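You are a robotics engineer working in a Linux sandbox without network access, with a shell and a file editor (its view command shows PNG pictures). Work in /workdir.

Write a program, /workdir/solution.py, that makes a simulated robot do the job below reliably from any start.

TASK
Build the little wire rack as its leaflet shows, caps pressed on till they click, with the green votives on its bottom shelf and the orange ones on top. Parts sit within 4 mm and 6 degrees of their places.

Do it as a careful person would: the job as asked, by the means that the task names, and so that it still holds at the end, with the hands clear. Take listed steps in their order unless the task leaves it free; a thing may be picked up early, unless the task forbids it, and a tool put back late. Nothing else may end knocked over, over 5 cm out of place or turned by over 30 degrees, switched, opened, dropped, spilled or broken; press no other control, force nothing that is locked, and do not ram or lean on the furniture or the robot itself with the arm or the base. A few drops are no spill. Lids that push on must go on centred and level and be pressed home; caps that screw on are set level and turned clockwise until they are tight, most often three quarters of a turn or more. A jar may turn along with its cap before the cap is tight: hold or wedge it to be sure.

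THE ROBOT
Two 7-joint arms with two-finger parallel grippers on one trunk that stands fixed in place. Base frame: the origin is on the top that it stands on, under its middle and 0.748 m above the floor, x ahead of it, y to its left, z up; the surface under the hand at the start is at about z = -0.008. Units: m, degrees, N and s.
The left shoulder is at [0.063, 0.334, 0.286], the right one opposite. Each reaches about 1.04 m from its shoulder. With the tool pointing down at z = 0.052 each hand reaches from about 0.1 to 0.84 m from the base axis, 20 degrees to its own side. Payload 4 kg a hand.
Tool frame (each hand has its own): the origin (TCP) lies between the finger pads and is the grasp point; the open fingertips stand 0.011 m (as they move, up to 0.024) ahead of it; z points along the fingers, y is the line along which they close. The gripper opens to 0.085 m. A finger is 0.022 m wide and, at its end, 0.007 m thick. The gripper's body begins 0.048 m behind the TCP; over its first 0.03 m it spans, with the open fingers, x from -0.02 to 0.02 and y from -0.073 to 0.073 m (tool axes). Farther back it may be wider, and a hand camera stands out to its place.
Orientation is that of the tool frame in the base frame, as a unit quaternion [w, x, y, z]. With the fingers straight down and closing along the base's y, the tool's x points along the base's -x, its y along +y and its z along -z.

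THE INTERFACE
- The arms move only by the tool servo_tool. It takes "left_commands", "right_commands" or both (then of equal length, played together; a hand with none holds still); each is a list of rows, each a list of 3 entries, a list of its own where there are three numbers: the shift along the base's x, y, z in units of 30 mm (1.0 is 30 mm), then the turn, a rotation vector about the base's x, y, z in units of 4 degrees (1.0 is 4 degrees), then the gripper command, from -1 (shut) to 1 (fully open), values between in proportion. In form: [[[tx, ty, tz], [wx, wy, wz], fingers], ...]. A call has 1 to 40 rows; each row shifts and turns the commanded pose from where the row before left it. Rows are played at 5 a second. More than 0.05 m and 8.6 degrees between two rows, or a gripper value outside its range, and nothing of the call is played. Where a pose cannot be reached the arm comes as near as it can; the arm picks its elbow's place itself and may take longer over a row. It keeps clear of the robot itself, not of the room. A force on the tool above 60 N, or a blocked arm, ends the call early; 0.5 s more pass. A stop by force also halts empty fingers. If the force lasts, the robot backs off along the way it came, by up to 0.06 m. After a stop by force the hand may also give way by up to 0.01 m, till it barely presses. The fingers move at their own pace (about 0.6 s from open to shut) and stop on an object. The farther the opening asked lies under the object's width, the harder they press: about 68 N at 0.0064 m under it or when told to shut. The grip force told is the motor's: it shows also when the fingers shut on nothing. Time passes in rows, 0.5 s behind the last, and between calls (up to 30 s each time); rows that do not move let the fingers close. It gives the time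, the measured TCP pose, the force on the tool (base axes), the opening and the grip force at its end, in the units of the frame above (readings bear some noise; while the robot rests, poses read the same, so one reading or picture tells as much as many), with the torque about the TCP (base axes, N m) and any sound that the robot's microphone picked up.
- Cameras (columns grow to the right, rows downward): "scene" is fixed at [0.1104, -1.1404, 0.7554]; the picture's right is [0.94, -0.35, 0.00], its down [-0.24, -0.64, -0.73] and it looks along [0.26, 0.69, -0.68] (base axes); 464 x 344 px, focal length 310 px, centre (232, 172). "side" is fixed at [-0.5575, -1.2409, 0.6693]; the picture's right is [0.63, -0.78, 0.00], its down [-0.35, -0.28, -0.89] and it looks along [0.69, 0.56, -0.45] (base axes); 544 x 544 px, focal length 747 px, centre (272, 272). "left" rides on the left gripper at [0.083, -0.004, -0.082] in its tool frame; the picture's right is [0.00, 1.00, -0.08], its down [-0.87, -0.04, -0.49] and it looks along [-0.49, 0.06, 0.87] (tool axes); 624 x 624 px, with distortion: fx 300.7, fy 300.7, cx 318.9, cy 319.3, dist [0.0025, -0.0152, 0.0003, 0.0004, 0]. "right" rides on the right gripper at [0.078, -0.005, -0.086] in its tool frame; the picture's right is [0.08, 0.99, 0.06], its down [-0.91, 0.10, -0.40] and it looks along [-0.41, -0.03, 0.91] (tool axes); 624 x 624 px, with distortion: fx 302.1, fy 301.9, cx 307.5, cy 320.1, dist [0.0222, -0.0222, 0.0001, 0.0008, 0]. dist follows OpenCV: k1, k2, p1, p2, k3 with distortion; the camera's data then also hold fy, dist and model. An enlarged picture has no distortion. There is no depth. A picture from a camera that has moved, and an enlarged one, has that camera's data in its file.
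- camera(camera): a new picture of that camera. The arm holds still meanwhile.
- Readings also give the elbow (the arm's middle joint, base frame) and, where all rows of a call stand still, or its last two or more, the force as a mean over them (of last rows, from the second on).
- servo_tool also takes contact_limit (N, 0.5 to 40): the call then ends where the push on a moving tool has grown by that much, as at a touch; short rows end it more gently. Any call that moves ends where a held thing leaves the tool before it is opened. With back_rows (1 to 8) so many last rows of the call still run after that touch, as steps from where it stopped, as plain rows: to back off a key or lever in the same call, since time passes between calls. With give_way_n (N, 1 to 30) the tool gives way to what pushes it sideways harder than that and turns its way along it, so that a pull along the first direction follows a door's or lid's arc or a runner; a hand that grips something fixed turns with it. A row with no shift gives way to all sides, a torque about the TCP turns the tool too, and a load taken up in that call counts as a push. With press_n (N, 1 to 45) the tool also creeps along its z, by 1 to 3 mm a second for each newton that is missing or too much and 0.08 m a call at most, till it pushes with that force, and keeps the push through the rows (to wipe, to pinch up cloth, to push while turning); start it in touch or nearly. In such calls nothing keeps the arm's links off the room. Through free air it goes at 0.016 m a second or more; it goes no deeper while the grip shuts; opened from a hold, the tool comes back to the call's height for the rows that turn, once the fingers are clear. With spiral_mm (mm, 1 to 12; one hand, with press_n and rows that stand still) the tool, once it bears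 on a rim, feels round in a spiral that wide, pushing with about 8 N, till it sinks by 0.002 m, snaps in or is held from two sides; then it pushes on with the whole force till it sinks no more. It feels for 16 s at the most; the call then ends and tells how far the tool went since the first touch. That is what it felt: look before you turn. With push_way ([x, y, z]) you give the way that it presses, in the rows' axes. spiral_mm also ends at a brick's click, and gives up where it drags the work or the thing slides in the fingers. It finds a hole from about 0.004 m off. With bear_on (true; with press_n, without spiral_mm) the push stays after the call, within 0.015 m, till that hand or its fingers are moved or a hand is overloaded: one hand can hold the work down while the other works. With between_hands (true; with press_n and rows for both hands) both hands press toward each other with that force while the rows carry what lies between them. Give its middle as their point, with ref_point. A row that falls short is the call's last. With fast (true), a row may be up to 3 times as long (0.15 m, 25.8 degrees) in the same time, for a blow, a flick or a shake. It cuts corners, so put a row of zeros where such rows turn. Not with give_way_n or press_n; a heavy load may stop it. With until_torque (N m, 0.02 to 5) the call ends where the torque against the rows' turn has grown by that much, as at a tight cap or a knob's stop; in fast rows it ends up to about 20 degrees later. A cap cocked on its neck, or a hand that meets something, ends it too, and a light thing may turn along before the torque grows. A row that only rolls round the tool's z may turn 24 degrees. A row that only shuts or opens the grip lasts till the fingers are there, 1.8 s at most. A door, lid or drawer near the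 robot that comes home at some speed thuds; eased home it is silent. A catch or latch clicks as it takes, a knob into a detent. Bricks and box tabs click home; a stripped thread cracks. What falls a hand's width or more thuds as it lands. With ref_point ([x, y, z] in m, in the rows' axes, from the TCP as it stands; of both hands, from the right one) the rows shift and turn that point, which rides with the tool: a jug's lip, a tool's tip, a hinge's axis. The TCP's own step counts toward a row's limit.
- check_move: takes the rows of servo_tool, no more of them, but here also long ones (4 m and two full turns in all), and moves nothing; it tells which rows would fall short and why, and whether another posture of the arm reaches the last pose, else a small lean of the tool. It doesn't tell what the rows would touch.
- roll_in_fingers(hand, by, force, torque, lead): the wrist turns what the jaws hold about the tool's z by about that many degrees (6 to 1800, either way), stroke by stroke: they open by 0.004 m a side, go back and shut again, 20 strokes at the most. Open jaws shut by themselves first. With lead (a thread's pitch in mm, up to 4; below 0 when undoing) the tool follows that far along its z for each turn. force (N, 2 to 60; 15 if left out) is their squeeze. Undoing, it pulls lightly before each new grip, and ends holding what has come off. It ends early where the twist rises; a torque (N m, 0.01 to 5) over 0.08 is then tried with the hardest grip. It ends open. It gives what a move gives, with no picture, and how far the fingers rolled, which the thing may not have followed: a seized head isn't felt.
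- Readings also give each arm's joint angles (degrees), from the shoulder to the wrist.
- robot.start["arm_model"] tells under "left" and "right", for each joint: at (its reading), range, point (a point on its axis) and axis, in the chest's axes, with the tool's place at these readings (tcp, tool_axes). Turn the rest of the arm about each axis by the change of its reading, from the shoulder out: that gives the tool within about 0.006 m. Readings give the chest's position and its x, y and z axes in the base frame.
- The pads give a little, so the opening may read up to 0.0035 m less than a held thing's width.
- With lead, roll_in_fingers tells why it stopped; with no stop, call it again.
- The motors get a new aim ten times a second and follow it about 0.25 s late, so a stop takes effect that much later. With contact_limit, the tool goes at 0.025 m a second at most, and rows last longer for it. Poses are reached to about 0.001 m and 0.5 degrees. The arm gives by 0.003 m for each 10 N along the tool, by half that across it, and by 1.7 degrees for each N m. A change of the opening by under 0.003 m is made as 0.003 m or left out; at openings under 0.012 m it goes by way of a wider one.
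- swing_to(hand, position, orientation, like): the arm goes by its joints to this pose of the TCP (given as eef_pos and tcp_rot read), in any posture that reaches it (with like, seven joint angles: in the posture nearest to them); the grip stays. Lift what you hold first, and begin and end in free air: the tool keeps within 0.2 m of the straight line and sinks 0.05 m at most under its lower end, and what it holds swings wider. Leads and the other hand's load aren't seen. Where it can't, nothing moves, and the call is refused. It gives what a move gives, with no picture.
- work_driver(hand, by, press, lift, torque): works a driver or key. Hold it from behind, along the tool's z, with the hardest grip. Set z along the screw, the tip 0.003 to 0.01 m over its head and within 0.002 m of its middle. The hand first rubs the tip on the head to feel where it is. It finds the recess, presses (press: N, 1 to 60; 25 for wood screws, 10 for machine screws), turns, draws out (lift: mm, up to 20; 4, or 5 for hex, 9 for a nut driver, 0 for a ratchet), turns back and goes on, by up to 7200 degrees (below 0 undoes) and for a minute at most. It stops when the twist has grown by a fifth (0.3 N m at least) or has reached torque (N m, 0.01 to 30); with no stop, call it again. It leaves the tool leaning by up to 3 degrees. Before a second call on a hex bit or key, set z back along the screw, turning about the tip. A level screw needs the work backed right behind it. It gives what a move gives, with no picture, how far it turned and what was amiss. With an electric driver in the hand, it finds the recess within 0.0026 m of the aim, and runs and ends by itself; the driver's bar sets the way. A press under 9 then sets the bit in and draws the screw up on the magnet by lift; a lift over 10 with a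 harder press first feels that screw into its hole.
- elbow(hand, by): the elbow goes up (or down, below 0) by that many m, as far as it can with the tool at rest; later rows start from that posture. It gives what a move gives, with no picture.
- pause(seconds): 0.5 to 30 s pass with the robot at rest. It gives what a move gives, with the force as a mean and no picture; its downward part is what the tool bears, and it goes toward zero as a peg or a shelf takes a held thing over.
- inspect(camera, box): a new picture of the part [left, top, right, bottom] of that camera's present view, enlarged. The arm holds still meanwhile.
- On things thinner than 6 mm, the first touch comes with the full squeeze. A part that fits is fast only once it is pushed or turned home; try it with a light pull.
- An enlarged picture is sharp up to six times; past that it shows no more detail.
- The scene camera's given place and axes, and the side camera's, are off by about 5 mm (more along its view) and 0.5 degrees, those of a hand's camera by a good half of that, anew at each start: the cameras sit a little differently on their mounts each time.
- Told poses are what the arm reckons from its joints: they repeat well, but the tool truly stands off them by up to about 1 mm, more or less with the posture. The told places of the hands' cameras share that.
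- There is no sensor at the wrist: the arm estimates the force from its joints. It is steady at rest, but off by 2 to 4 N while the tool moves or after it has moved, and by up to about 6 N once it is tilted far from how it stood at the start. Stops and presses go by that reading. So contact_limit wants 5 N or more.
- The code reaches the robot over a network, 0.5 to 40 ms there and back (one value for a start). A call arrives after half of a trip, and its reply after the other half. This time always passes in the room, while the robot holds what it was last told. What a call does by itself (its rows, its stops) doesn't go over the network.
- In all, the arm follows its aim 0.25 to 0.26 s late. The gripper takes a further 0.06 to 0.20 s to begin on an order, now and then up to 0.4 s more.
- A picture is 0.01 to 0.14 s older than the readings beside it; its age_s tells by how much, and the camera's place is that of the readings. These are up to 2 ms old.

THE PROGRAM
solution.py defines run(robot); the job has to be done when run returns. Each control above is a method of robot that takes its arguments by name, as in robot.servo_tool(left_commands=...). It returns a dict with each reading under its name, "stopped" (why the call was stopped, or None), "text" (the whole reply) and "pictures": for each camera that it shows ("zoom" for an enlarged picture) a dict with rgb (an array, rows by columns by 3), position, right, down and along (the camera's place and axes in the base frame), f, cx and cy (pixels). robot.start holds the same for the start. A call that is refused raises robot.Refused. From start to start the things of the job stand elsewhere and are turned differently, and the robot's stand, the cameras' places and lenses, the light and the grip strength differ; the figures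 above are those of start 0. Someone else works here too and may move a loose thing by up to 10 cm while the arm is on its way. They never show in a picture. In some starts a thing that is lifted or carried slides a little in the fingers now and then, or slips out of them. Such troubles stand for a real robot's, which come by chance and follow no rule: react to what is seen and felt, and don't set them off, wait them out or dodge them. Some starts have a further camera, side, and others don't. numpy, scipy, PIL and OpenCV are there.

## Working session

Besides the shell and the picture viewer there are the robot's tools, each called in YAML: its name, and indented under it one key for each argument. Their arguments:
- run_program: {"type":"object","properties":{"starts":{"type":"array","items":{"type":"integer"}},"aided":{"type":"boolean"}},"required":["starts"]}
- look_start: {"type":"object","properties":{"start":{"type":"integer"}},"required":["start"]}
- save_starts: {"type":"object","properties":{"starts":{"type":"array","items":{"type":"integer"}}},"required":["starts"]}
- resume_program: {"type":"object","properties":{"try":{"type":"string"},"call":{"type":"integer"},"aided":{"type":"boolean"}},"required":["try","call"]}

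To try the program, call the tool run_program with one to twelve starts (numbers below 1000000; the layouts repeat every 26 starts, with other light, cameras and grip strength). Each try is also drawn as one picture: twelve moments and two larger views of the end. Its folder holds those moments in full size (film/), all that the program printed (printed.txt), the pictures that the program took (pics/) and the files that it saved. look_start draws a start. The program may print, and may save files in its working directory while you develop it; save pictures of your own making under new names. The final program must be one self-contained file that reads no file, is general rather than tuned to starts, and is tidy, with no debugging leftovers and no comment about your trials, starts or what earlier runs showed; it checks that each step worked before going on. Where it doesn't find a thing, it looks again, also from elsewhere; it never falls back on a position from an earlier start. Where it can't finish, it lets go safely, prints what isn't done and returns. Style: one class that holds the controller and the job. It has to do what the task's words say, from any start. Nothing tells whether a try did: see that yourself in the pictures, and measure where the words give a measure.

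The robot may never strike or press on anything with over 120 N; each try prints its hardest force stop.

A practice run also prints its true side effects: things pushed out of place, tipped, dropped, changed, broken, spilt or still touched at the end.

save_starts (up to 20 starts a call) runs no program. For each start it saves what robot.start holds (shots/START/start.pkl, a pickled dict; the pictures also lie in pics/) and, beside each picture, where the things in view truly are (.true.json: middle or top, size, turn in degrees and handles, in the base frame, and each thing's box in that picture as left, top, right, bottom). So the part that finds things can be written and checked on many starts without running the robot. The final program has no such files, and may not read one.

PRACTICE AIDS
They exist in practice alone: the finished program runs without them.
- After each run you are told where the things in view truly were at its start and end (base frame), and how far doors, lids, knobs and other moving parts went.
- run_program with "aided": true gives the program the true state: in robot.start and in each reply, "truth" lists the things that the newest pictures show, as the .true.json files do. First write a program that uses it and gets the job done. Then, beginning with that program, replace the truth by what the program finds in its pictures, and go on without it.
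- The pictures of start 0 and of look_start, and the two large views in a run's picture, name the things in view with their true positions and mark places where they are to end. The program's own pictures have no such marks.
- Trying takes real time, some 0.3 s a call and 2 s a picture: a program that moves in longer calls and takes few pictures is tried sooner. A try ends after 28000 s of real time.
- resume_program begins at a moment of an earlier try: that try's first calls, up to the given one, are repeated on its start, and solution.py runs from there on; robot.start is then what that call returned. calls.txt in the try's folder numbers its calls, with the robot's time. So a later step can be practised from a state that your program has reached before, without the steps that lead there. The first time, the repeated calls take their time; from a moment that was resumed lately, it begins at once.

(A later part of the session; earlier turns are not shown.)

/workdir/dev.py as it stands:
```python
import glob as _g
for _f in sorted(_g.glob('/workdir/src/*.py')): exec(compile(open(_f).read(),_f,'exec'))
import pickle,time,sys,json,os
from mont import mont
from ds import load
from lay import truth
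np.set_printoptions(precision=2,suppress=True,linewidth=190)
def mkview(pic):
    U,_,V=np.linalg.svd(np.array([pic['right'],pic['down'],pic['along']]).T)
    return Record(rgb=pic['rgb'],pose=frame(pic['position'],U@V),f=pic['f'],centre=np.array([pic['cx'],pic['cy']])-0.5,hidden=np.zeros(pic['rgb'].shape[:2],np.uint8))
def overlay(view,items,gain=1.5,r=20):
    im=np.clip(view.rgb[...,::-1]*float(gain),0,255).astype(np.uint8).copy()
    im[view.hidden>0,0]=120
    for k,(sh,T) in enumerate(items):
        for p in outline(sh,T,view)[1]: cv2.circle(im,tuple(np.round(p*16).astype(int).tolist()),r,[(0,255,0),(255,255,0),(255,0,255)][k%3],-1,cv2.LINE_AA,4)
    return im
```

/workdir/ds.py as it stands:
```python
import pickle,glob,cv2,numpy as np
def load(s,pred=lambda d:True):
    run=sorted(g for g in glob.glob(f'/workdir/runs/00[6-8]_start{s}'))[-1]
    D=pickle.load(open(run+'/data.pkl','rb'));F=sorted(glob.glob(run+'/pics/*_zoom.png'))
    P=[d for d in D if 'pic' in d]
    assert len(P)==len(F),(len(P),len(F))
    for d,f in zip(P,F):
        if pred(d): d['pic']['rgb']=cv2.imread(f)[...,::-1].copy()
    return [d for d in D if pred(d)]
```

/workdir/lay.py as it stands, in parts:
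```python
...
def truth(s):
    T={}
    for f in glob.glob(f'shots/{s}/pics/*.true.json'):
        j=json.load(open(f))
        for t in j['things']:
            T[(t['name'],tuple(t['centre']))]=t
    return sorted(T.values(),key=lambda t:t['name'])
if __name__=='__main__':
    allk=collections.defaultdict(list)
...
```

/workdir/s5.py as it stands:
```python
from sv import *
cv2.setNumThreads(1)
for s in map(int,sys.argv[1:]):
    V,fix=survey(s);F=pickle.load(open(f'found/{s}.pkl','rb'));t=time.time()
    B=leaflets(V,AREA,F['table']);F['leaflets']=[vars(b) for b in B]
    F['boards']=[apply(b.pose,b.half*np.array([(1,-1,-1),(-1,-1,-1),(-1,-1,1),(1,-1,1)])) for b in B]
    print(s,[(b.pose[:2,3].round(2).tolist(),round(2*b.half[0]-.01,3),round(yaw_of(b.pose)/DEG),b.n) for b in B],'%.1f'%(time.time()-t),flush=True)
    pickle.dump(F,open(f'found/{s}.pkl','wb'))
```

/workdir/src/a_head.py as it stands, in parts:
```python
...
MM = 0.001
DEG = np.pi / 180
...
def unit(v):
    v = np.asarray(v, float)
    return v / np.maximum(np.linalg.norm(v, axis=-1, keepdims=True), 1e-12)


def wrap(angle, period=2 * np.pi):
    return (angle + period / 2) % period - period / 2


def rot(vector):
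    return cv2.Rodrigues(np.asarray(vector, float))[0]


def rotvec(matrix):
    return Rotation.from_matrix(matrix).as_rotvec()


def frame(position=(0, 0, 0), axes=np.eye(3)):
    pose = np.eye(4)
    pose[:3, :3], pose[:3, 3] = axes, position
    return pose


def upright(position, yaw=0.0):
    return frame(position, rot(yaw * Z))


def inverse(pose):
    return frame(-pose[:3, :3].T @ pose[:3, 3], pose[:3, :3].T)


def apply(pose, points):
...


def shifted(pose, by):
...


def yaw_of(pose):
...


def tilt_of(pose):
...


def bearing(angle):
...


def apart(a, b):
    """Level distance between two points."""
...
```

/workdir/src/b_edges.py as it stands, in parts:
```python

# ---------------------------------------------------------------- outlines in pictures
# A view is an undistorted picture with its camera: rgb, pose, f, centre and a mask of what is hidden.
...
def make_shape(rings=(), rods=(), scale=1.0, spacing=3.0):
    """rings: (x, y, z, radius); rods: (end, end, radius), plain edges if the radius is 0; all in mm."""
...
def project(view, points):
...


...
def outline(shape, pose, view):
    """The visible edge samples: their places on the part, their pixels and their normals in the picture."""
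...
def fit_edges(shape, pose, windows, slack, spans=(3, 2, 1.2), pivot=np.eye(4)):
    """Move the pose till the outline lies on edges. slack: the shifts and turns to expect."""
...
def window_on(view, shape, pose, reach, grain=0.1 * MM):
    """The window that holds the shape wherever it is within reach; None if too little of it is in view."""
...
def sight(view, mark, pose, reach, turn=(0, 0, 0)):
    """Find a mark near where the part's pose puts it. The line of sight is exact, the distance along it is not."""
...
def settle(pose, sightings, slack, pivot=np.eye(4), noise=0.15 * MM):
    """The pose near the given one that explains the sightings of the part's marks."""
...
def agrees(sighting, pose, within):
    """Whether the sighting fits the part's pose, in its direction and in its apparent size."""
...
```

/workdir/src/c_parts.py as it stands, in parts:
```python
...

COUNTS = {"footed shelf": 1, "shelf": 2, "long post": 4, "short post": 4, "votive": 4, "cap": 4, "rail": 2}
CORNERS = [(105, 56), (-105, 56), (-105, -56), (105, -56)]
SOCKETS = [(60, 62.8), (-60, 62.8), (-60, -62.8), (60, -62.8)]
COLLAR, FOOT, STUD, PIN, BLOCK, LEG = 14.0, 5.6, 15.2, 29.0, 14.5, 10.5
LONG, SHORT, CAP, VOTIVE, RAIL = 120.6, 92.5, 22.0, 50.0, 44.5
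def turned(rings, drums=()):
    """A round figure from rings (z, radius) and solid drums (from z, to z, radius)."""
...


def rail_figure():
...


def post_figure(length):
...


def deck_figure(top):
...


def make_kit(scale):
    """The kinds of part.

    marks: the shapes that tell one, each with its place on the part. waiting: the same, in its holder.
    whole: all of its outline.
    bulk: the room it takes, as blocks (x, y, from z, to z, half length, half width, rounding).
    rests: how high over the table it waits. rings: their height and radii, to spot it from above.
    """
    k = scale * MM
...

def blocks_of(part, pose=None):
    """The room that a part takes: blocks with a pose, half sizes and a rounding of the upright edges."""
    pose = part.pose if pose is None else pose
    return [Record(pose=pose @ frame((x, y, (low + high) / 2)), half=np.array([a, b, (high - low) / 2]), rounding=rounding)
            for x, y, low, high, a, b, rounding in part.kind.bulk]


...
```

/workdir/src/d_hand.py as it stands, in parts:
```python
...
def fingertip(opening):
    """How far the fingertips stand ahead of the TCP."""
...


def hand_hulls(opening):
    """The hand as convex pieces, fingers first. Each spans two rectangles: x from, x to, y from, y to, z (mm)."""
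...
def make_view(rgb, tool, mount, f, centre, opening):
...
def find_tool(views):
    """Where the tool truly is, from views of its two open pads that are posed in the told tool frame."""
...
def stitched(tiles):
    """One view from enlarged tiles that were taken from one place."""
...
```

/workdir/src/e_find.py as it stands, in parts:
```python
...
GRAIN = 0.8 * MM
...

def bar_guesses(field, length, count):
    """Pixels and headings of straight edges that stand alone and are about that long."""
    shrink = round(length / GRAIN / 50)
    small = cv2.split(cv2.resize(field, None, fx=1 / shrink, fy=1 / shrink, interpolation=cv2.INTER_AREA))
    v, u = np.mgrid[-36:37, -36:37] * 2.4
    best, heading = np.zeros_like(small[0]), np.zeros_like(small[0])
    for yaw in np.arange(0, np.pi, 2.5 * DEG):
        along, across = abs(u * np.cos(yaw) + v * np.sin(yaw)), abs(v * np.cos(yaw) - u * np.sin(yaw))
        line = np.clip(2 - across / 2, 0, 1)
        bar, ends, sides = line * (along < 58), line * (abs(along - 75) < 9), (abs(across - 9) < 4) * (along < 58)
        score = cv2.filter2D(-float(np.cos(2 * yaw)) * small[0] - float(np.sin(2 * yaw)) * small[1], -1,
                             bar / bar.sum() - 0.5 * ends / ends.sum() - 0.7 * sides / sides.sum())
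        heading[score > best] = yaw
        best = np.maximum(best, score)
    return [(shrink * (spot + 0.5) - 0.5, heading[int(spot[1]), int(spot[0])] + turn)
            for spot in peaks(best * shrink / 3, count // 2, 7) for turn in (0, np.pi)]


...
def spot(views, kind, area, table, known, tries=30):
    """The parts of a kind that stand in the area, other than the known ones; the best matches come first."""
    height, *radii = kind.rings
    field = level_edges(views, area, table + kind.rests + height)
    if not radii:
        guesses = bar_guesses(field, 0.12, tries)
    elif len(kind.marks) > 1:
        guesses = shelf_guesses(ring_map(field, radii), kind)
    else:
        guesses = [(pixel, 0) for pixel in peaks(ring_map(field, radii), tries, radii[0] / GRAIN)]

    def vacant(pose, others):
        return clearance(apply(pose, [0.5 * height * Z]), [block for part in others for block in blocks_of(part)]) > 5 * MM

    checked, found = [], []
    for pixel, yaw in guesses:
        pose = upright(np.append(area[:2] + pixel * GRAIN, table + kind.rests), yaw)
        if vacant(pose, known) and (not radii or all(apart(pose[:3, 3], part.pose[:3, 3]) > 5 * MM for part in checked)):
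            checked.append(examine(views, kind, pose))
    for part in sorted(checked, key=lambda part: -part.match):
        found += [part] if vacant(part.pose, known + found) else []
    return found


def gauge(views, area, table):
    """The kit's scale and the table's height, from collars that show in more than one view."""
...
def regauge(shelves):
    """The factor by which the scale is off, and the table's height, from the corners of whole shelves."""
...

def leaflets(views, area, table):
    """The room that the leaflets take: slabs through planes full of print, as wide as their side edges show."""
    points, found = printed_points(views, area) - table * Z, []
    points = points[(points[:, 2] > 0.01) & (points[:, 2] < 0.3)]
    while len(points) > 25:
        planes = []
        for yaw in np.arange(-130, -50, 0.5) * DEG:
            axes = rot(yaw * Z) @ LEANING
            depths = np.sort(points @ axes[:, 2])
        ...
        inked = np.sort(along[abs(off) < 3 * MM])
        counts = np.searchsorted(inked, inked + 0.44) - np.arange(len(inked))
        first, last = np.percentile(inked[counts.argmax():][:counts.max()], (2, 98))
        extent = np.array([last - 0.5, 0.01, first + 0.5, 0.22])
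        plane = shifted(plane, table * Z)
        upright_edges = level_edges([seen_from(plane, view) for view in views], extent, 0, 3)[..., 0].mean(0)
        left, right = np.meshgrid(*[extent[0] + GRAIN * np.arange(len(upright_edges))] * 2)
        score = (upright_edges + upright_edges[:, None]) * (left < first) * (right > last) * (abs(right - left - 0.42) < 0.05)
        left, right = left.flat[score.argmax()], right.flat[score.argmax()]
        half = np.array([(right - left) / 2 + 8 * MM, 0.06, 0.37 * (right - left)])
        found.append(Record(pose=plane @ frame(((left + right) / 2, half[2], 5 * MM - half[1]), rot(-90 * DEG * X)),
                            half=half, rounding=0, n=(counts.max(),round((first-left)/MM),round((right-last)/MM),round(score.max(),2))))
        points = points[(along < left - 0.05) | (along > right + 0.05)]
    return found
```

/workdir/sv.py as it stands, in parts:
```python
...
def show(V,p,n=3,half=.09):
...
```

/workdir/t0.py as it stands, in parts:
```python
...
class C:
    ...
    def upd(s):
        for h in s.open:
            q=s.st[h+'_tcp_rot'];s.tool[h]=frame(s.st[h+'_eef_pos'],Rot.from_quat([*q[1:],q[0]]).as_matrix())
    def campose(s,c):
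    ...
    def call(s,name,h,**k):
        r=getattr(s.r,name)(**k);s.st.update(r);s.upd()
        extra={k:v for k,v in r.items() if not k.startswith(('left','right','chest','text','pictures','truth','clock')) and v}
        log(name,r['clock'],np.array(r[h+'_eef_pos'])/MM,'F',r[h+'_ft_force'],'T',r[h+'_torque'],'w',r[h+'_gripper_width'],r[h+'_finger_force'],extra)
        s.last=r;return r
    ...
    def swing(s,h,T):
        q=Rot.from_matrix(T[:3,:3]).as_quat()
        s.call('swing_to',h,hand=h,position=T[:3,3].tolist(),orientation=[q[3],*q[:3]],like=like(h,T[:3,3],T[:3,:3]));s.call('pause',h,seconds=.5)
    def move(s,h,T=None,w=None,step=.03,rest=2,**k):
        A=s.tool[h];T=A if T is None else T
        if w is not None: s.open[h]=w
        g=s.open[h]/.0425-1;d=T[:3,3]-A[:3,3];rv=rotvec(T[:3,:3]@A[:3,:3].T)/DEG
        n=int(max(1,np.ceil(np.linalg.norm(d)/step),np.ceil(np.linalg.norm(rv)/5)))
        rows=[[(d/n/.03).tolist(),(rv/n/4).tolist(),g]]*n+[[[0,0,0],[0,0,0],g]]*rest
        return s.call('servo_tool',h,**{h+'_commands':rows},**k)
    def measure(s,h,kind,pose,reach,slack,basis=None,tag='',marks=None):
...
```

```bash
cd /workdir && python - <<'E'
p='src/e_find.py';s=open(p).read()
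s=s.replace('''def bar_guesses(field, length, count):
    """Pixels and headings of straight edges that stand alone and are about that long."""
    shrink = round(length / GRAIN / 50)
    small = cv2.split(cv2.resize(field, None, fx=1 / shrink, fy=1 / shrink, interpolation=cv2.INTER_AREA))''','''def rail_guesses(field, count):
    """Pixels and headings of straight bars that stand alone and end after a rail's length."""
    small = cv2.split(cv2.resize(field, None, fx=1 / 3, fy=1 / 3, interpolation=cv2.INTER_AREA))''')
s=s.replace('shrink * (spot + 0.5) - 0.5','3 * spot + 1').replace('best * shrink / 3','best').replace('bar_guesses(field, 0.12, tries)','rail_guesses(field, tries)')
s=s.replace('''        left, right = left.flat[score.argmax()], right.flat[score.argmax()]
        half = np.array([(right - left) / 2 + 8 * MM, 0.06, 0.37 * (right - left)])''','''        left, right = (left.flat[score.argmax()], right.flat[score.argmax()]) if score.max() > 0.6 else (first, last)
        half = np.array([(right - left) / 2 + 5 * MM, 0.06, 0.16])''')
s=s.replace(', n=(counts.max(),round((first-left)/MM),round((right-last)/MM),round(score.max(),2))','')
open(p,'w').write(s)

p='src/c_parts.py';s=open(p).read()
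a=s.index('def make_kit');b=s.index('def blocks_of')
s=s[:a]+'''def make_marks(figure, scale, places=((0, 0, 0),)):
    shape = make_shape(*figure, scale, 1.5)
    return [Record(shape=shape, figure=figure, offset=np.array(place) * scale * MM) for place in places]


def at_corners(height, corners=CORNERS):
    return [(x, y, height) for x, y in corners]


COLLAR_FIGURE = turned([(0, 5.45), (0, 10), (-COLLAR, 10)], [(-COLLAR, 0, 10)])
STUD_FIGURE = turned([(STUD, 3), (STUD - 1.5, 4.5), (0, 10), (-COLLAR, 10)], [(0, STUD - 1.5, 4.5), (-COLLAR, 0, 10)])
PIN_FIGURE = turned([(PIN, 3), (PIN - 1.5, 4.5), (0, 4.5), (0, 8)], [(0, PIN - 1.5, 4.5), (-20, 0, 8)])
SOCKET_FIGURE = turned([(0, 5.43), (0, 3.55), (-1.27, 2.33)])
CAP_FIGURE = turned([(CAP - 2.5, 10.4), (0, 10.4)], [(0, CAP - 2.5, 10.4)])
VOTIVE_FIGURE = turned([(VOTIVE, 22), (VOTIVE, 19.9), (0, 20)], [(0, VOTIVE - 1, 20)])
LEG_FIGURE = turned([(0.3, 2)], [(0.3, LEG, 2)])


def make_kit(scale):
    """The kinds of part.

    marks: the shapes that tell one, each with its place on the part. waiting, held: the same, in its
    holder and in the hand. whole: all of its outline.
    bulk: the room it takes, as blocks (x, y, from z, to z, half length, half width, rounding).
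    rests: how high over the table it waits. rings: their height and radii, to spot it from above.
    grip: the point to pinch, how far the fingertips reach past it, the width there and the room to open by.
    spins: the turns about its z that leave it the same.
    """
    k = scale * MM

    def kind(name, marks, more, bulk, rests, rings, grip, turns=24):
        circles, rods = [], []
        for mark in marks + more:
            circles += [(*(ring[:3] + mark.offset / k), ring[3]) for ring in mark.figure[0]]
            rods += [(a + mark.offset / k, b + mark.offset / k, r) for a, b, r in mark.figure[1]]
        point, yaw, bite, width, room = grip
        return name, Record(name=name, marks=marks, waiting=marks, held=marks, whole=make_shape(circles, rods, scale, 1.5),
                            bulk=np.array(bulk) * k, rests=rests * k, rings=np.array(rings) * k,
                            grip=upright(np.array(point) * k, yaw * DEG), bite=bite * k, width=width * k,
                            opening=width * k + room * MM, spins=np.arange(turns) * 2 * np.pi / turns)

    def shelf(name, corner, top, height, more):
        bulk = [(0, 0, 0, top, 76, 69, 0), *((x, y, 0, height, 0, 0, 11) for x, y in CORNERS)]
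        bulk += [(105 * side, 0, 0, top, 2, 56, 0) for side in (1, -1)] + [(0, 56 * side, 0, top, 105, 2, 0) for side in (1, -1)]
        return kind(name, make_marks(corner, scale, at_corners(top)), more + make_marks(deck_figure(top), scale), bulk, 0,
                    (top, 10), ((105, 0, 7), 90, 6.2, 3, 13), 2)

    def post(name, length):
        bulk = [(0, 0, 0, length - PIN, 0, 0, 8), (0, 0, 0, length, 0, 0, 4.5)]
        return kind(name, make_marks(post_figure(length), scale), [], bulk, BLOCK, (length - PIN, 8),
                    ((0, 0, length - 14), 0, 12, 9, 10))

    sockets = make_marks(SOCKET_FIGURE, scale, at_corners(COLLAR, SOCKETS))
    legs = make_marks(LEG_FIGURE, scale, [(60, 0, 0), (-60, 0, 0)])
    kit = dict([
        shelf("shelf", COLLAR_FIGURE, COLLAR, COLLAR, sockets),
        shelf("footed shelf", STUD_FIGURE, FOOT + COLLAR, FOOT + COLLAR + STUD, []),
        post("long post", LONG),
        post("short post", SHORT),
        kind("votive", make_marks(VOTIVE_FIGURE, scale), [], [(0, 0, 0, VOTIVE, 0, 0, 22)], 0, (VOTIVE, 22, 19.9),
             ((0, 0, 37), 0, 12, 44, 12)),
        kind("cap", make_marks(CAP_FIGURE, scale), [], [(0, 0, 0, CAP, 0, 0, 10.4)], 0, (CAP - 2.5, 10.4),
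             ((0, 0, 13), 0, 6, 20.8, 10)),
        kind("rail", make_marks(rail_figure(), scale), legs, [(0, 0, 0, RAIL, 60, 0, 2)], BLOCK - LEG, (RAIL - 2,),
             ((0, 0, 35), 0, 12, 4, 12), 2),
    ])
    holder = [(80, 55, LEG), (-80, 55, LEG), (-80, -15, LEG), (80, -15, LEG)]
    kit["rail"].waiting = make_marks(([], rail_figure()[1] + [(holder[i - 1], holder[i], 0) for i in range(4)]), scale)
    kit["rail"].held, kit["shelf"].held = legs, kit["shelf"].marks + sockets
    return kit


def make_steps(scale):
    """The leaflet's steps, in the footed shelf's frame.

    Each has its kind of part, the places that take one, how deep it slides on there, and the marks that
    show where the rack stands by then.
    """
    def step(name, places, depth, figure, marks, colour=None):
        return Record(name=name, colour=colour, places=[frame(np.array(place) * scale * MM) for place in places],
                      depth=depth * scale * MM, marks=make_marks(figure, scale, marks))

    bottom = FOOT + COLLAR
    middle = bottom + LONG - PIN + COLLAR
    top = middle + SHORT - PIN + COLLAR
    return [
        step("long post", at_corners(bottom), STUD, STUD_FIGURE, at_corners(bottom)),
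        step("votive", at_corners(bottom, STANDS), 0, PIN_FIGURE, at_corners(middle - COLLAR), "green"),
        step("shelf", [(0, 0, middle - COLLAR)], PIN, PIN_FIGURE, at_corners(middle - COLLAR)),
        step("short post", at_corners(middle), STUD, STUD_FIGURE, at_corners(middle)),
        step("shelf", [(0, 0, top - COLLAR)], PIN, PIN_FIGURE, at_corners(top - COLLAR)),
        step("cap", at_corners(top), STUD, STUD_FIGURE, at_corners(top)),
        step("rail", [(0, y, top - LEG) for _, y in SOCKETS[1:3]], LEG, SOCKET_FIGURE, at_corners(top, SOCKETS)),
        step("votive", at_corners(top, STANDS), 0, CAP_FIGURE, at_corners(top), "orange"),
    ]


def block(pose, low, high, half=(0, 0), rounding=0.0):
    """A box along the pose's z whose upright edges are rounded; a cylinder if it is all rounding."""
    pose, half = pose @ frame((low + high) / 2 * Z), np.array([*half, (high - low) / 2])
    return Record(pose=pose, half=half, rounding=rounding, span=abs(pose[:3, :3]) @ (half + (rounding, rounding, 0)))


def blocks_of(part):
    return [block(part.pose @ frame((x, y, 0)), low, high, half, rounding) for x, y, low, high, *half, rounding in part.kind.bulk]


def clearance(points, blocks, radii=0.0, enough=0.05):
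    """The least distance between balls at the points and the blocks, counted up to what is enough."""
    radii, least = np.broadcast_to(radii, len(points)), enough
    low, high = (points - radii[:, None]).min(0), (points + radii[:, None]).max(0)
    middles, spans = np.reshape([(solid.pose[:3, 3], solid.span) for solid in blocks], (-1, 2, 3)).transpose(1, 0, 2)
    near = (np.maximum(middles - high, low - middles) < spans + enough).all(1)
    for solid in itertools.compress(blocks, near):
        x, y, z = (abs((points - solid.pose[:3, 3]) @ solid.pose[:3, :3]) - solid.half).T
        level = np.hypot(np.maximum(x, 0), np.maximum(y, 0)) + np.minimum(np.maximum(x, y), 0) - solid.rounding
        gaps = np.hypot(np.maximum(level, 0), np.maximum(z, 0)) + np.minimum(np.maximum(level, z), 0)
        least = min(least, (gaps - radii).min())
    return least
'''
s=s.replace('COLLAR, FOOT, STUD, PIN','STANDS = [(36, 0), (-36, 0)]\nCOLLAR, FOOT, STUD, PIN',1)
open(p,'w').write(s)
p='src/e_find.py';s=open(p).read()
a=s.index('        half = np.array([(right - left) / 2');b=s.index('        points = points[(along <')
s=s[:a]+'''        slab = plane @ frame(((left + right) / 2, 0, -0.055), rot(-90 * DEG * X))
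        found.append(block(slab, 0, 0.32, ((right - left) / 2 + 5 * MM, 0.06)))
'''+s[b:]
open(p,'w').write(s)
E
sed -i 's/,b.n)/)/' s5.py
cat > src/f_arm.py <<'E'


# ---------------------------------------------------------------- the arms
# Postures keep the elbow up, over the line from the shoulder to the wrist. Angles are in radians.

UPPER, FORE, WRIST = 0.4208, 0.3143, 0.3095
LOWEST, HIGHEST = np.array([(-165, -115, -1, 14, -91, -112, -160), (165, 115, 1, 142, 91, 112, 160)]) * DEG
HOVER, LIFT = 0.06, 0.035


def pointing(yaw, tilt=0.0):
    """The axes of a tool that points down with its camera toward the yaw, tilted about the line it closes along."""
    return rot(yaw * Z) @ rot(tilt * Y) * (1, -1, -1)


def backed(tool, by=HOVER):
    return shifted(tool, -by * tool[:3, 2])


def posture(hand, tool):
    reach = apply(tool, -WRIST * Z) - hand.shoulder
    turn = np.arctan2(reach[1], reach[0])
    bend = np.arccos(np.clip((reach @ reach - UPPER ** 2 - FORE ** 2) / (2 * UPPER * FORE), -1, 1))
    lean = np.arctan2(np.hypot(*reach[:2]), reach[2]) - np.arctan2(FORE * np.sin(bend), UPPER + FORE * np.cos(bend))
    wrist = (rot(turn * Z) @ rot((lean + bend) * Y)).T @ tool[:3, :3] * (-1, -1, 1)
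    roll = wrap(np.arctan2(wrist[1, 2], wrist[0, 2]), np.pi)
    wrist = rot(-roll * Z) @ wrist
    return np.array([turn, lean, 0, bend, roll, np.arctan2(wrist[0, 2], wrist[2, 2]), np.arctan2(wrist[1, 0], wrist[1, 1])])


def links(hand, angles):
    """The frames of the upper arm, the forearm and the tool."""
    turn, lean, _, bend, roll, pitch, spin = angles
    upper = frame(hand.shoulder, rot(turn * Z) @ rot(lean * Y))
    fore = upper @ frame(UPPER * Z, rot(bend * Y))
    return upper, fore, fore @ frame(FORE * Z, rot(roll * Z) @ rot(pitch * Y)) @ upright(WRIST * Z, spin + np.pi)


def strain(hand, tool):
    """How awkward the pose is for the arm; infinite if it is out of reach."""
    angles = posture(hand, tool)
    if (angles < LOWEST).any() or (angles > HIGHEST).any():
        return np.inf
    bend, roll, _, spin = angles[3:] / DEG
    return 0.8 * ((bend - 80) / 62) ** 8 + 0.5 * (roll / 90) ** 2 + 0.6 * (spin / 160) ** 4


def raised(hand, tool, height):
    """The pose lifted to that height, and drawn in as far as the arm's reach demands."""
    tool = shifted(tool, max(height - tool[2, 3], 0) * Z)
    reach = apply(tool, -WRIST * Z) - hand.shoulder
    excess = np.hypot(*reach[:2]) - np.sqrt(max(0.725 ** 2 - reach[2] ** 2, 0.01))
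    return shifted(tool, -max(excess, 0) * unit(reach * (1, 1, 0)))


def climb(hand, tool, height, step=0.04):
    count = max(int(np.ceil((height - tool[2, 3]) / step)), 0)
    return [raised(hand, tool, z) for z in np.linspace(tool[2, 3], height, count + 1)[1:]]


def column_blocks(hand):
    foot = frame(hand.shoulder * (1, 1, 0))
    return [block(foot, -0.02, 0.004, (0.053, 0.053)), block(foot, 0, 0.25, rounding=0.05),
            block(foot, 0.23, 0.335, rounding=0.06)]


def arm_blocks(hand):
    upper, fore, tool = links(hand, posture(hand, hand.tool))
    return [block(upper, 0, UPPER + 0.05, rounding=0.06), block(fore, 0, FORE + 0.05, rounding=0.06),
            block(tool, -WRIST, 0.025, rounding=0.11)]


def hand_balls(opening, kind=None, hold=None):
    """Small balls that cover the hand and what it holds: their places in the tool frame, and their radii."""
    balls = []
    for index, hull in enumerate(hand_hulls(opening)):
        counts = [int(np.linalg.norm(hull[7] - hull[7 - corner]) / (0.009 if index < 6 else 0.014)) + 2 for corner in (4, 2, 1)]
        grid = np.stack(np.meshgrid(*(np.linspace(0, 1, count) for count in counts)), -1).reshape(-1, 3)
        grid = grid[(grid % 1 == 0).any(1)]
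        weights = abs(1 - np.array(list(itertools.product((0, 1), repeat=3))) - grid[:, None]).prod(2)
        balls.append(np.c_[weights @ hull, np.full(len(grid), 0 if index < 6 else 4 * MM)])
    if kind:
        balls.append(np.pad(apply(hold, kind.whole.at[::4]), ((0, 0), (0, 1))))
    balls = np.vstack(balls)
    return balls[:, :3], balls[:, 3]


def room(hand, tool, balls, blocks, enough):
    """The least gap between the arm in this pose and the blocks, or between its hand and the arm itself."""
    upper, fore, _ = links(hand, posture(hand, tool))
    bones = [apply(link, np.outer(np.linspace(*span, 9), Z))
             for link, span in ((upper, (0.08, UPPER)), (fore, (0, FORE)), (tool, (-WRIST, -0.15)))]
    own = column_blocks(hand) + [block(upper, 0, UPPER, rounding=0.05)]
    return min(clearance(np.vstack(bones), blocks, 0.052, enough), clearance(apply(tool, balls[0]), blocks + own, balls[1], enough))


def station_cost(hand, tool, empty, laden, blocks, table):
    """How awkward it is to work in this pose: to come and go along the tool and straight up."""
    stops = [(tool, empty), (backed(tool, HOVER / 2), empty), (backed(tool), laden), (shifted(tool, LIFT * Z), laden)]
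    cost = max(strain(hand, pose) for pose, _ in stops[::2])
    if cost == np.inf:
        return cost
    stops += [(pose, laden) for pose in climb(hand, backed(tool), 0.3, 0.06)]
    headroom = apply(tool, empty[0][empty[1] > 0])[:, 2].min() - table
    gap = min(15 * MM, headroom - 0.01)
    for pose, balls in stops:
        gap = room(hand, pose, balls, blocks, gap)
        if gap < 0:
            return np.inf
    return cost + 4 * (1 - gap / (15 * MM)) ** 2 + 15 * max(0.09 - headroom, 0)


def route(hand, goal, balls, blocks, table):
    """The lowest way to the goal that keeps clear: poses to rise through, to swing to and to sink through."""
    ways = []
    for height in np.arange(max(min(hand.tool[2, 3], goal[2, 3], 0.45), 0.2), 0.5, 0.035):
        up, down = [hand.tool] + climb(hand, hand.tool, height), [goal] + climb(hand, goal, height)
        first, last = posture(hand, up[-1]), posture(hand, down[-1])
        halfway = links(hand, (first + last) / 2)[2]
        wide = frame(hand.shoulder * (1, 1, 0) + 0.45 * bearing((first[0] + last[0]) / 2) + height * Z, halfway[:3, :3])
        for detour, swings in enumerate(([halfway] * int(abs(first[0] - last[0]) > 70 * DEG), [raised(hand, wide, height)])):
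            if detour and strain(hand, swings[0]) == np.inf:
                continue
            postures, gap = [first, *(posture(hand, pose) for pose in swings), last], 0.04
            for a, b in zip(postures, postures[1:]):
                for angles in np.linspace(a, b, int((abs(b - a) / (4, 4, 4, 6, 10, 10, 12)).max() / DEG) + 2):
                    tool = links(hand, angles)[2]
                    gap = min(gap, apply(tool, balls[0])[:, 2].min() - table - 0.11)
                    gap = room(hand, tool, balls, blocks, gap) if gap > 0 else gap
            ways.append((gap - 0.02 * height - 4 * MM * detour, up[1:], swings + down[-1:], down[-2::-1]))
            if gap >= 0.04:
                return ways[-1][1:]
    best = max(ways, key=lambda way: way[0])
    return best[1:] if best[0] > 0 else None


def grip_pose(kind, spin, tilt):
    """The tool's pose in the frame of a part that it pinches; tilted fingertips reach no lower than straight ones."""
    bite = (kind.bite - 8 * MM * abs(np.sin(tilt))) / np.cos(tilt)
    tool = upright((0, 0, 0), spin) @ kind.grip @ frame(axes=pointing(0, tilt))
    return backed(tool, fingertip(kind.width) - bite)
E
cat > src/g_job.py <<'E'


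# ---------------------------------------------------------------- the job

TABLE = np.array([-0.12, -0.95, 0.85, 0.6])
ROUNDS = {"right": [(-10, 0), (-55, 0), (-95, 0), (-50, 1), (-24, 1), (2, 1), (28, 1), (32, 0)],
          "left": [(-2, 0), (-8, 1), (-35, 1), (-40, 0)]}
ON_TABLE = np.array([5 * MM, 5 * MM, 0.5 * MM, 0, 0, 3 * DEG])
IN_HAND = np.array([3 * MM, 0.5 * MM, 2 * MM, 0.7 * DEG, 3 * DEG, 0.7 * DEG])


class Setback(Exception):
    """Something has not worked as meant."""


class RackBuilder:
    def __init__(self, robot):
        self.robot = robot
        self.hands = [Record(name=name, side=side, shoulder=np.array([0.06, -0.33 * side, 0.2857]), opening=0.085,
                             load=None, hold=None, parked=False) for name, side in (("right", 1), ("left", -1))]
        self.sounds = []
        self.note(robot.start)
        for hand in self.hands:
            picture = robot.start["pictures"][hand.name]
            hand.lens = picture["f"], (picture["cx"], picture["cy"])
            hand.mount = hand.told_mount = inverse(hand.tool) @ self.camera_pose(picture)
        self.table, self.scale, self.kit = -0.005, None, None
        self.rack, self.loose, self.fitted = None, [], []
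        self.fixtures = [block(frame((0.03, 0, 0)), 0, 0.14, rounding=0.058), block(frame((-0.17, 0, 0)), 0, 1, (0.23, 0.04))]

    # ------------------------------------------------------------ moving

    def note(self, reply):
        for hand in self.hands:
            if hand.name + "_eef_pos" in reply:
                axes = Rotation.from_quat(np.roll(reply[hand.name + "_tcp_rot"], -1)).as_matrix()
                hand.tool = frame(reply[hand.name + "_eef_pos"], axes)
                hand.force, hand.width = np.array(reply[hand.name + "_ft_force"]), reply[hand.name + "_gripper_width"]
                hand.squeeze = reply[hand.name + "_finger_force"]
        if reply.get("heard"):
            self.sounds.append(str(reply["heard"]))

    def call(self, control, **arguments):
        try:
            reply = getattr(self.robot, control)(**arguments)
        except self.robot.Refused as refusal:
            raise Setback(f"the robot refused a move: {refusal}") from refusal
        self.note(reply)
        for hand in self.hands:
            if hand.load and not self.holds(hand, hand.load.kind):
                part, hand.load = hand.load, None
                raise Setback(f"a {part.kind.name} slipped out of the fingers")
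        return reply

    @staticmethod
    def holds(hand, kind):
        return hand.squeeze > 5 and max(kind.width - 5 * MM, MM) < hand.width < kind.width + 3 * MM

    def move(self, hand, *poses, step=0.03, rest=2, **limits):
        """Go straight through the poses; tells whether that went without a stop."""
        fingers, rows = min(hand.opening / 0.0425 - 1, 1.0), []
        for last, pose in zip((hand.tool, *poses), poses):
            shift, turn = (pose - last)[:3, 3], rotvec(pose[:3, :3] @ last[:3, :3].T) / DEG
            count = int(max(np.linalg.norm(shift) / step, np.linalg.norm(turn) / 4)) + 1
            rows += [[(shift / count / 0.03).tolist(), (turn / count / 4).tolist(), fingers]] * count
        rows += [[[0, 0, 0], [0, 0, 0], fingers]] * rest
        return not any(self.call("servo_tool", **{hand.name + "_commands": rows[first:first + 40]}, **limits)["stopped"]
                       for first in range(0, len(rows), 40))

    def set_fingers(self, hand, opening):
        if opening != hand.opening:
            hand.opening = opening
            self.move(hand, rest=3)

    def swing(self, hand, tool):
        angles = posture(hand, tool) / DEG * (hand.side, 1, 1, 1, -hand.side, 1, -hand.side)
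        reply = self.call("swing_to", hand=hand.name, position=tool[:3, 3].tolist(), like=angles.tolist(),
                          orientation=np.roll(Rotation.from_matrix(tool[:3, :3]).as_quat(), 1).tolist())
        if reply["stopped"]:
            raise Setback(f"the {hand.name} arm was stopped on its way")

    def other(self, hand):
        return self.hands[hand is self.hands[0]]

    def obstacles(self, *ignored):
        parts = [part for part in self.loose + self.fitted if not any(part is thing for thing in ignored)]
        return self.fixtures + [solid for part in parts for solid in blocks_of(part)]

    def fly(self, hand, goal):
        other = self.other(hand)
        balls = hand_balls(hand.width, hand.load and hand.load.kind, hand.hold)
        way = route(hand, goal, balls, self.obstacles(hand.load) + column_blocks(other) + arm_blocks(other), self.table)
        if way is None:
            raise Setback(f"the {hand.name} arm has no clear way")
        up, swings, down = way
        hand.parked = False
        if up and not self.move(hand, *up, step=0.045, rest=0):
            raise Setback(f"the {hand.name} arm was stopped on its way up")
        for pose in swings:
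            self.swing(hand, pose)
        if not self.move(hand, *down):
            raise Setback(f"the {hand.name} arm was stopped on its way down")

    @staticmethod
    def lookout(hand, degrees, radius, height, tilt=0.0):
        position = hand.shoulder * (1, 1, 0) + radius * bearing(degrees * DEG) + height * Z
        return frame(position, pointing(degrees * DEG, tilt))

    def park(self, hand):
        if not hand.parked:
            self.fly(hand, self.lookout(hand, -35 * hand.side, 0.3, 0.42))
            hand.parked = True

    def travel(self, hand, goal):
        self.park(self.other(hand))
        self.fly(hand, goal)

    # ------------------------------------------------------------ looking

    @staticmethod
    def camera_pose(picture):
        left, _, right = np.linalg.svd(np.array([picture["right"], picture["down"], picture["along"]]).T)
        return frame(picture["position"], left @ right)

    def picture(self, hand, box):
        picture = self.call("inspect", camera=hand.name, box=[int(edge) for edge in box])["pictures"]["zoom"]
        hand.tool = self.camera_pose(picture) @ inverse(hand.told_mount)
        centre = picture["cx"] - 0.5, picture["cy"] - 0.5
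        return make_view(picture["rgb"], hand.tool, hand.mount, picture["f"], centre, hand.width)

    def zoom(self, hand, shape, pose, margin):
        """An enlarged view of the shape; None if too little of it is in sight."""
        wide = make_view(self.robot.start["pictures"][hand.name]["rgb"], hand.tool, hand.mount, *hand.lens, hand.width)
        points, pixels, _ = outline(shape, pose, wide)
        if len(points) < max(12, 0.2 * len(shape.at)):
            return None
        low, high, size = pixels.min(0), pixels.max(0), len(wide.hidden)
        depth = np.median(apply(inverse(wide.pose) @ pose, points)[:, 2])
        half = int(np.clip(max(high - low) / 2 + margin * wide.f / depth + 6, size / 12, size / 2))
        middle = np.clip((low + high) // 2, half, size - half)
        return self.picture(hand, [*(middle - half), *(middle + half)])

    def calibrate(self, hand):
        """Find how the camera sits on the hand, from its view of the open finger pads."""
        lens, views = Record(pose=hand.told_mount, f=hand.lens[0], centre=hand.lens[1]), []
        for pad in np.array([(3, 45, -5), (3, -45, -5)]) * MM:
            half = int(0.03 * lens.f / apply(inverse(lens.pose), pad)[2])
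            middle = np.clip(project(lens, pad).astype(int), half, 624 - half)
            views.append(self.picture(hand, [*(middle - half), *(middle + half)]))
            views[-1].pose, views[-1].hidden[:] = hand.told_mount, 0
        tool = find_tool(views)
        if tool is not None:
            hand.mount = inverse(tool) @ hand.told_mount

    def scan(self, lap):
        """Sharp views of the whole table, each lap from somewhat different places."""
        views, turn = [], (0, 11, -11)[lap % 3]
        for hand in self.hands:
            for degrees, far in ROUNDS[hand.name]:
                self.travel(hand, self.lookout(hand, degrees + turn, 0.31 + 0.19 * far, 0.34 + 0.1 * bool(hand.load), -5 * DEG * far))
                if hand.mount is hand.told_mount and hand.width > 0.084:
                    self.calibrate(hand)
                views.append(stitched([self.picture(hand, (u, v, u + 224, v + 224)) for v in (0, 200) for u in (0, 200, 400)]))
        return views

    def size_up(self, views):
        """Learn the kit's scale, the table's height and where the leaflets and the wall behind them stand."""
        rough = gauge(views, TABLE, self.table)
        fine = rough is not None and regauge(spot(views, make_kit(rough[0])["shelf"], TABLE, rough[1], [])[:2])
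        if fine:
            self.scale, self.table = rough[0] * fine[0], fine[1]
            self.kit = make_kit(self.scale)
            boards = leaflets(views, TABLE, self.table)
            self.fixtures += boards + [block(upright(board.pose[:3, 3], yaw_of(board.pose)) @ frame(0.28 * Y), -1, 1, (1.5, 0.2))
                                       for board in boards[:1]]

    def survey(self, first_lap=0):
        """Find all the parts that are neither fitted nor in a hand."""
        self.loose = [hand.load for hand in self.hands if hand.load]
        for lap in range(first_lap, first_lap + 3):
            views = self.scan(lap)
            if not self.kit:
                self.size_up(views)
            for name, count in COUNTS.items() if self.kit else ():
                known = self.loose + self.fitted
                missing = count - sum(part.kind.name == name for part in known)
                if missing:
                    self.loose += [part for part in spot(views, self.kit[name], TABLE, self.table, known)[:missing] if part.match > 0.38]
            del views
            if len(self.loose + self.fitted) == sum(COUNTS.values()):
                break

    def measure(self, hand, marks, pose, reach, slack, pivot=np.eye(4), whole=None, needed=1):
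        """Sight the marks of a thing near the pose; gives its true pose, or None if too few of them show."""
        views, sightings = [], []
        for mark in marks:
            view = self.zoom(hand, mark.shape, pose @ frame(mark.offset), reach)
            seen = view and sight(view, mark, pose, reach)
            if seen and seen.match > 0.35:
                views.append(view)
                sightings.append(seen)
        while len(sightings) >= needed:
            found = settle(pose, sightings, slack, pivot)
            if all(agrees(seen, found, MM) for seen in sightings):
                if whole:
                    windows = list(filter(None, (window_on(view, whole, found, MM) for view in views)))
                    found = fit_edges(whole, found, windows, slack, pivot=pivot)
                return found
            sightings.pop(int(np.argmin([seen.match + agrees(seen, found, MM) for seen in sightings])))
        return None

    def look_from_above(self, point, distance, hands, yaws):
        """Bring a camera over the point; gives its hand."""
        options = []
        for hand in hands:
            balls, blocks = hand_balls(hand.width, hand.load and hand.load.kind, hand.hold), self.obstacles(hand.load)
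            for yaw, tilt in itertools.product(yaws, (0, 15, -15, 30, -30)):
                tool = frame(point, pointing(yaw, tilt * DEG)) @ frame((-0.03, 0, -distance))
                cost = strain(hand, tool) + abs(tilt) / 15 + hand.parked
                if cost < np.inf and room(hand, tool, balls, blocks, 0.02) >= 0.02:
                    options.append((cost + 0.1 * abs(wrap(yaw - yaw_of(hand.tool))), hand, tool))
        if not options:
            raise Setback("no camera can be brought over the work")
        _, hand, tool = min(options, key=lambda option: option[0])
        self.travel(hand, tool)
        return hand

    def set_rack(self, pose):
        for part in self.fitted:
            part.pose = pose @ part.place

    def find_rack(self, step):
        """Measure where the rack stands, at the level that the step works on."""
        middle = np.mean([mark.offset for mark in step.marks], axis=0)
        for turn, reach in ((90, 6 * MM), (50, 12 * MM), (130, 25 * MM)):
            yaws = yaw_of(self.rack.pose) + np.add.outer((turn, turn + 180), (-20, 0, 20)).ravel() * DEG
            hand = self.look_from_above(apply(self.rack.pose, middle), 0.14, self.hands, yaws)
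            slack = ON_TABLE * (1, 1, 6 if len(self.fitted) == 1 else 1, 1, 1, 1)
            pose = self.measure(hand, step.marks, self.rack.pose, reach, slack, needed=3)
            if pose is not None:
                self.set_rack(pose)
                return
        raise Setback("the rack is not where it was")

    # ------------------------------------------------------------ fitting a part

    def choose(self, parts, place):
        """The part, the hand, the grip and the part's turn in its place that make the move easiest."""
        kind, best = parts[0].kind, Record(cost=np.inf)
        empty, goal = hand_balls(kind.opening), self.rack.pose @ place
        steepest = 20 if kind.name in ("shelf", "rail") else 45
        for tilt in sorted(np.linspace(-steepest, steepest, 11) * DEG, key=abs):
            laden = hand_balls(kind.width, kind, inverse(grip_pose(kind, 0, tilt)))
            for hand in self.hands:
                cost = abs(tilt) / (15 * DEG) + 0.5 * hand.parked
                if cost >= best.cost:
                    continue

                def stations(pose, *ignored):
                    blocks = self.obstacles(*ignored) + column_blocks(self.other(hand))
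                    tools = [(spin, pose @ grip_pose(kind, spin, tilt)) for spin in kind.spins]
                    rated = [(station_cost(hand, tool, empty, laden, blocks, self.table), spin, posture(hand, tool)[6])
                             for spin, tool in tools]
                    return [station for station in rated if cost + station[0] < best.cost]

                ends = stations(goal)
                for part in parts if ends else ():
                    for start, end in itertools.product(stations(part.pose, part), ends):
                        total = cost + start[0] + end[0] + 0.1 * abs(start[2] - end[2])
                        if total < best.cost:
                            best = Record(cost=total, hand=hand, part=part, grip=grip_pose(kind, start[1], tilt),
                                          place=place @ upright((0, 0, 0), end[1] - start[1]))
        if best.cost == np.inf:
            raise Setback(f"no hand can bring a {kind.name} to its place")
        return best

    def pick(self, hand, part, grip):
        kind = part.kind
        if kind.name in ("shelf", "rail"):
            yaws = yaw_of(part.pose) + np.add.outer((90, 270), (-25, 0, 25)).ravel() * DEG
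            self.look_from_above(part.pose[:3, 3], 0.16, [hand], yaws)
        else:
            self.travel(hand, backed(part.pose @ grip))
        slack = ON_TABLE * (1, 1, 4 if kind.name == "shelf" else 1, 1, 1, len(kind.spins) == 2)
        pose = self.measure(hand, kind.marks, part.pose, 8 * MM, slack, whole=kind.whole, needed=min(len(kind.marks), 3))
        if pose is None:
            raise Setback(f"a {kind.name} is not where it was")
        part.pose, tool = pose, pose @ grip
        if kind.name in ("shelf", "rail"):
            self.travel(hand, backed(tool))
        hand.opening = kind.opening
        self.move(hand, backed(tool, 0.04), step=0.008)
        self.move(hand, tool, step=0.004, contact_limit=10)
        if np.linalg.norm((hand.tool - tool)[:3, 3]) > 3 * MM:
            raise Setback(f"the fingers met something on their way to a {kind.name}")
        self.set_fingers(hand, kind.width - 4 * MM if kind.name == "votive" else 0.0)
        if not self.holds(hand, kind):
            raise Setback(f"the fingers missed a {kind.name}")
        hand.load, hand.hold = part, inverse(hand.tool) @ pose
        hand.hold[1, 3] = inverse(grip)[1, 3]
        self.move(hand, shifted(hand.tool, LIFT * Z), step=0.006, rest=0)

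    def press(self, hand, force, done):
        """Push down a little harder each time, without drifting sideways, till done() or the force is reached."""
        start, pushed = hand.tool[:3, 3], np.zeros(3)
        while not done() and hand.force[2] < force and pushed[2] > -0.035:
            shift = 0.7 * (start - hand.tool[:3, 3]) * (1, 1, 0) - 1.5 * MM * Z
            pushed += shift
            if not self.move(hand, shifted(hand.tool, shift), rest=1):
                return
        sunk = (start - hand.tool[:3, 3]) * Z
        if pushed.any():
            self.move(hand, shifted(hand.tool, -pushed - sunk), step=3 * MM)

    def put(self, hand, step, place):
        """Bring the held part to its place and seat it; tells whether it is home."""
        kind = hand.load.kind
        self.travel(hand, backed(self.rack.pose @ place @ inverse(hand.hold)))
        footprint = blocks_of(Record(kind=kind, pose=place))
        seats = [mark for mark in step.marks if clearance(mark.offset[None], footprint) < MM]
        for _ in range(4):
            slack = IN_HAND * (1, 1, 1, 5 if kind.name == "shelf" else 1, 1, len(kind.spins) == 2)
            held = self.measure(hand, kind.held, hand.tool @ hand.hold, 6 * MM, slack, inverse(hand.hold), kind.whole)
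            if held is not None:
                hand.hold = inverse(hand.tool) @ held
            rack = self.measure(hand, seats, self.rack.pose, 4 * MM, np.array([2 * MM, 2 * MM, 0, 0, 0, 0.15 * DEG]))
            goal = (self.rack.pose if rack is None else rack) @ place
            tool = goal @ inverse(hand.hold)
            self.move(hand, shifted(tool, (step.depth + 0.012) * Z), step=0.008)
            self.move(hand, shifted(tool, (step.depth + 0.004) * Z))
            free, self.sounds = hand.force[2], []
            self.move(hand, shifted(tool, -3 * MM * Z), step=1.2 * MM, contact_limit=6)

            def proud():
                return (hand.tool - tool)[2, 3]

            if proud() < max(step.depth - 3 * MM, 3 * MM):
                if kind.name == "cap":
                    self.press(hand, free + 48, lambda: self.sounds)
                elif step.depth:
                    self.press(hand, free + 15, lambda: proud() < 0.5 * MM)
                if proud() < 3 * MM:
                    return True
            self.move(hand, shifted(tool, (step.depth + 0.012) * Z), backed(tool), step=0.006)
        return False

    def release(self, hand):
        kind, hand.load = hand.load.kind, None
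        self.set_fingers(hand, kind.opening)
        self.move(hand, backed(hand.tool), step=0.012)

    def fit(self, step, place):
        for attempt in range(3):
            parts = [part for part in self.loose if part.kind.name == step.name
                     and (not step.colour or (part.redness > 0.2) == (step.colour == "orange"))]
            if not parts:
                raise Setback(f"no {step.name} is to be seen")
            plan = self.choose(parts, place)
            hand, part = plan.hand, plan.part
            try:
                self.pick(hand, part, plan.grip)
                home = self.put(hand, step, plan.place)
            except Setback as setback:
                print(setback)
                if hand.load:
                    raise
                self.set_fingers(hand, part.kind.opening)
                self.move(hand, backed(hand.tool))
                self.survey(attempt)
                continue
            if not home:
                raise Setback(f"a {step.name} would not go into its place")
            self.release(hand)
            self.loose = [thing for thing in self.loose if thing is not part]
            part.place, part.pose = plan.place, self.rack.pose @ plan.place
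            self.fitted.append(part)
            self.measure(hand, part.kind.marks, part.pose, 6 * MM, np.array([3 * MM] * 3 + [2 * DEG] * 3), whole=part.kind.whole)
            return
        raise Setback(f"a {step.name} could not be fitted")

    def build(self):
        for hand in self.hands:
            self.move(hand, *climb(hand, hand.tool, 0.42))
        self.survey()
        self.rack = self.loose.pop(0)
        self.rack.place = np.eye(4)
        self.fitted.append(self.rack)
        for step in make_steps(self.scale):
            self.find_rack(step)
            for place in step.places:
                self.fit(step, place)
        for hand in self.hands:
            self.park(hand)


def run(robot):
    try:
        RackBuilder(robot).build()
    except Setback as setback:
        print("Not finished:", setback)
E
(python s5.py $(seq 0 12) > /tmp/a.txt 2>&1 & python s5.py $(seq 13 25) > /tmp/b.txt 2>&1; wait); tail -1 /tmp/a.txt
cat > p1.py <<'E'
# offline dry run of the planner on found/*.pkl
from dev import *
class Dry(RackBuilder):
    def __init__(s,n):
        F=pickle.load(open(f'found/{n}.pkl','rb'));st=pickle.load(open(f'shots/{n}/start.pkl','rb'))
        super().__init__(Record(start=st));s.scale,s.table=F['scale'],F['table'];s.kit=make_kit(s.scale);s.out=[]
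        boards=[Record(**b) for b in F['leaflets']]
        s.fixtures+=boards+[block(upright(b.pose[:3,3],yaw_of(b.pose))@frame(.28*Y),-1,1,(1.5,.2)) for b in boards[:1]]
        G=[np.array(t['centre']) for t in truth(n) if 'green' in t['name']]
        s.loose=[Record(kind=s.kit[k],pose=P,redness=float(min(apart(g,P[:3,3]) for g in G)>.01)) for k,P in F['parts']]
        s.rack=s.loose.pop([p.kind.name for p in s.loose].index('footed shelf'));s.rack.place=np.eye(4);s.fitted=[s.rack]
        if hasattr(s,'note_holders'): s.note_holders()
        for h in s.hands: h.tool=s.lookout(h,-35*h.side,.3,.42);h.parked=h.side<0
    def move(s,h,*P,**k):
        if P: h.tool=P[-1]
        return True
    def swing(s,h,T): h.tool=T
    def go(s):
        for st in make_steps(s.scale):
            mid=np.mean([m.offset for m in st.marks],0)
            s.look_from_above(apply(s.rack.pose,mid),.14,s.hands,yaw_of(s.rack.pose)+np.add.outer((90,270),(-20,0,20)).ravel()*DEG)
            for pl in st.places:
                parts=[p for p in s.loose if p.kind.name==st.name and (not st.colour or (p.redness>.2)==(st.colour=='orange'))]
                part=parts[0];tag=st.name[:3]
                try:
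                    P=s.choose(parts,pl);h,part=P.hand,P.part;A=part.pose@P.grip;B=s.rack.pose@P.place@P.grip;e=hand_balls(part.kind.opening)
                    g=[room(h,A,e,s.obstacles(part),.02)/MM,room(h,B,e,s.obstacles(),.02)/MM];t=180-tilt_of(A)/DEG
                    if t>1 or min(g)<5 or h.side<0: s.out.append(f'{tag}{"L"*(h.side<0)}:{t:.0f}/{g[0]:.0f}/{g[1]:.0f}')
                    h.width=part.kind.opening
                    if len(part.kind.spins)==2: s.look_from_above(part.pose[:3,3],.16,[h],yaw_of(part.pose)+np.add.outer((90,270),(-25,0,25)).ravel()*DEG)
                    s.travel(h,backed(A));h.load,h.hold,h.tool=part,inverse(P.grip),shifted(A,LIFT*Z);s.travel(h,backed(B))
                except Setback as e: s.out.append(f'**{tag} {e}**')
                for h in s.hands: h.load=None
                s.loose=[p for p in s.loose if p is not part];part.place=pl;part.pose=s.rack.pose@pl;s.fitted.append(part)
if __name__=='__main__':
  for n in map(int,sys.argv[1:]):
    t=time.time();d=Dry(n);d.go();print(n,'%.0fs'%(time.time()-t),*d.out,flush=True)
E
export OMP_NUM_THREADS=1 OPENBLAS_NUM_THREADS=1; timeout 500 python p1.py 0 9
```

```text
12 [([0.72, -0.36], np.float64(0.435), -84), ([0.61, 0.42], np.float64(0.431), -82)] 0.6
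0 12s lon:9/20/20 cap:27/16/9 **cap no hand can bring a cap to its place**
9 18s lon:9/15/15 votL:0/20/20 votL:0/20/19 sheL:0/20/20 shoL:0/15/20 shoL:0/20/20 shoL:0/20/20 shoL:0/20/13 cap:9/20/9 rai:4/20/11
```

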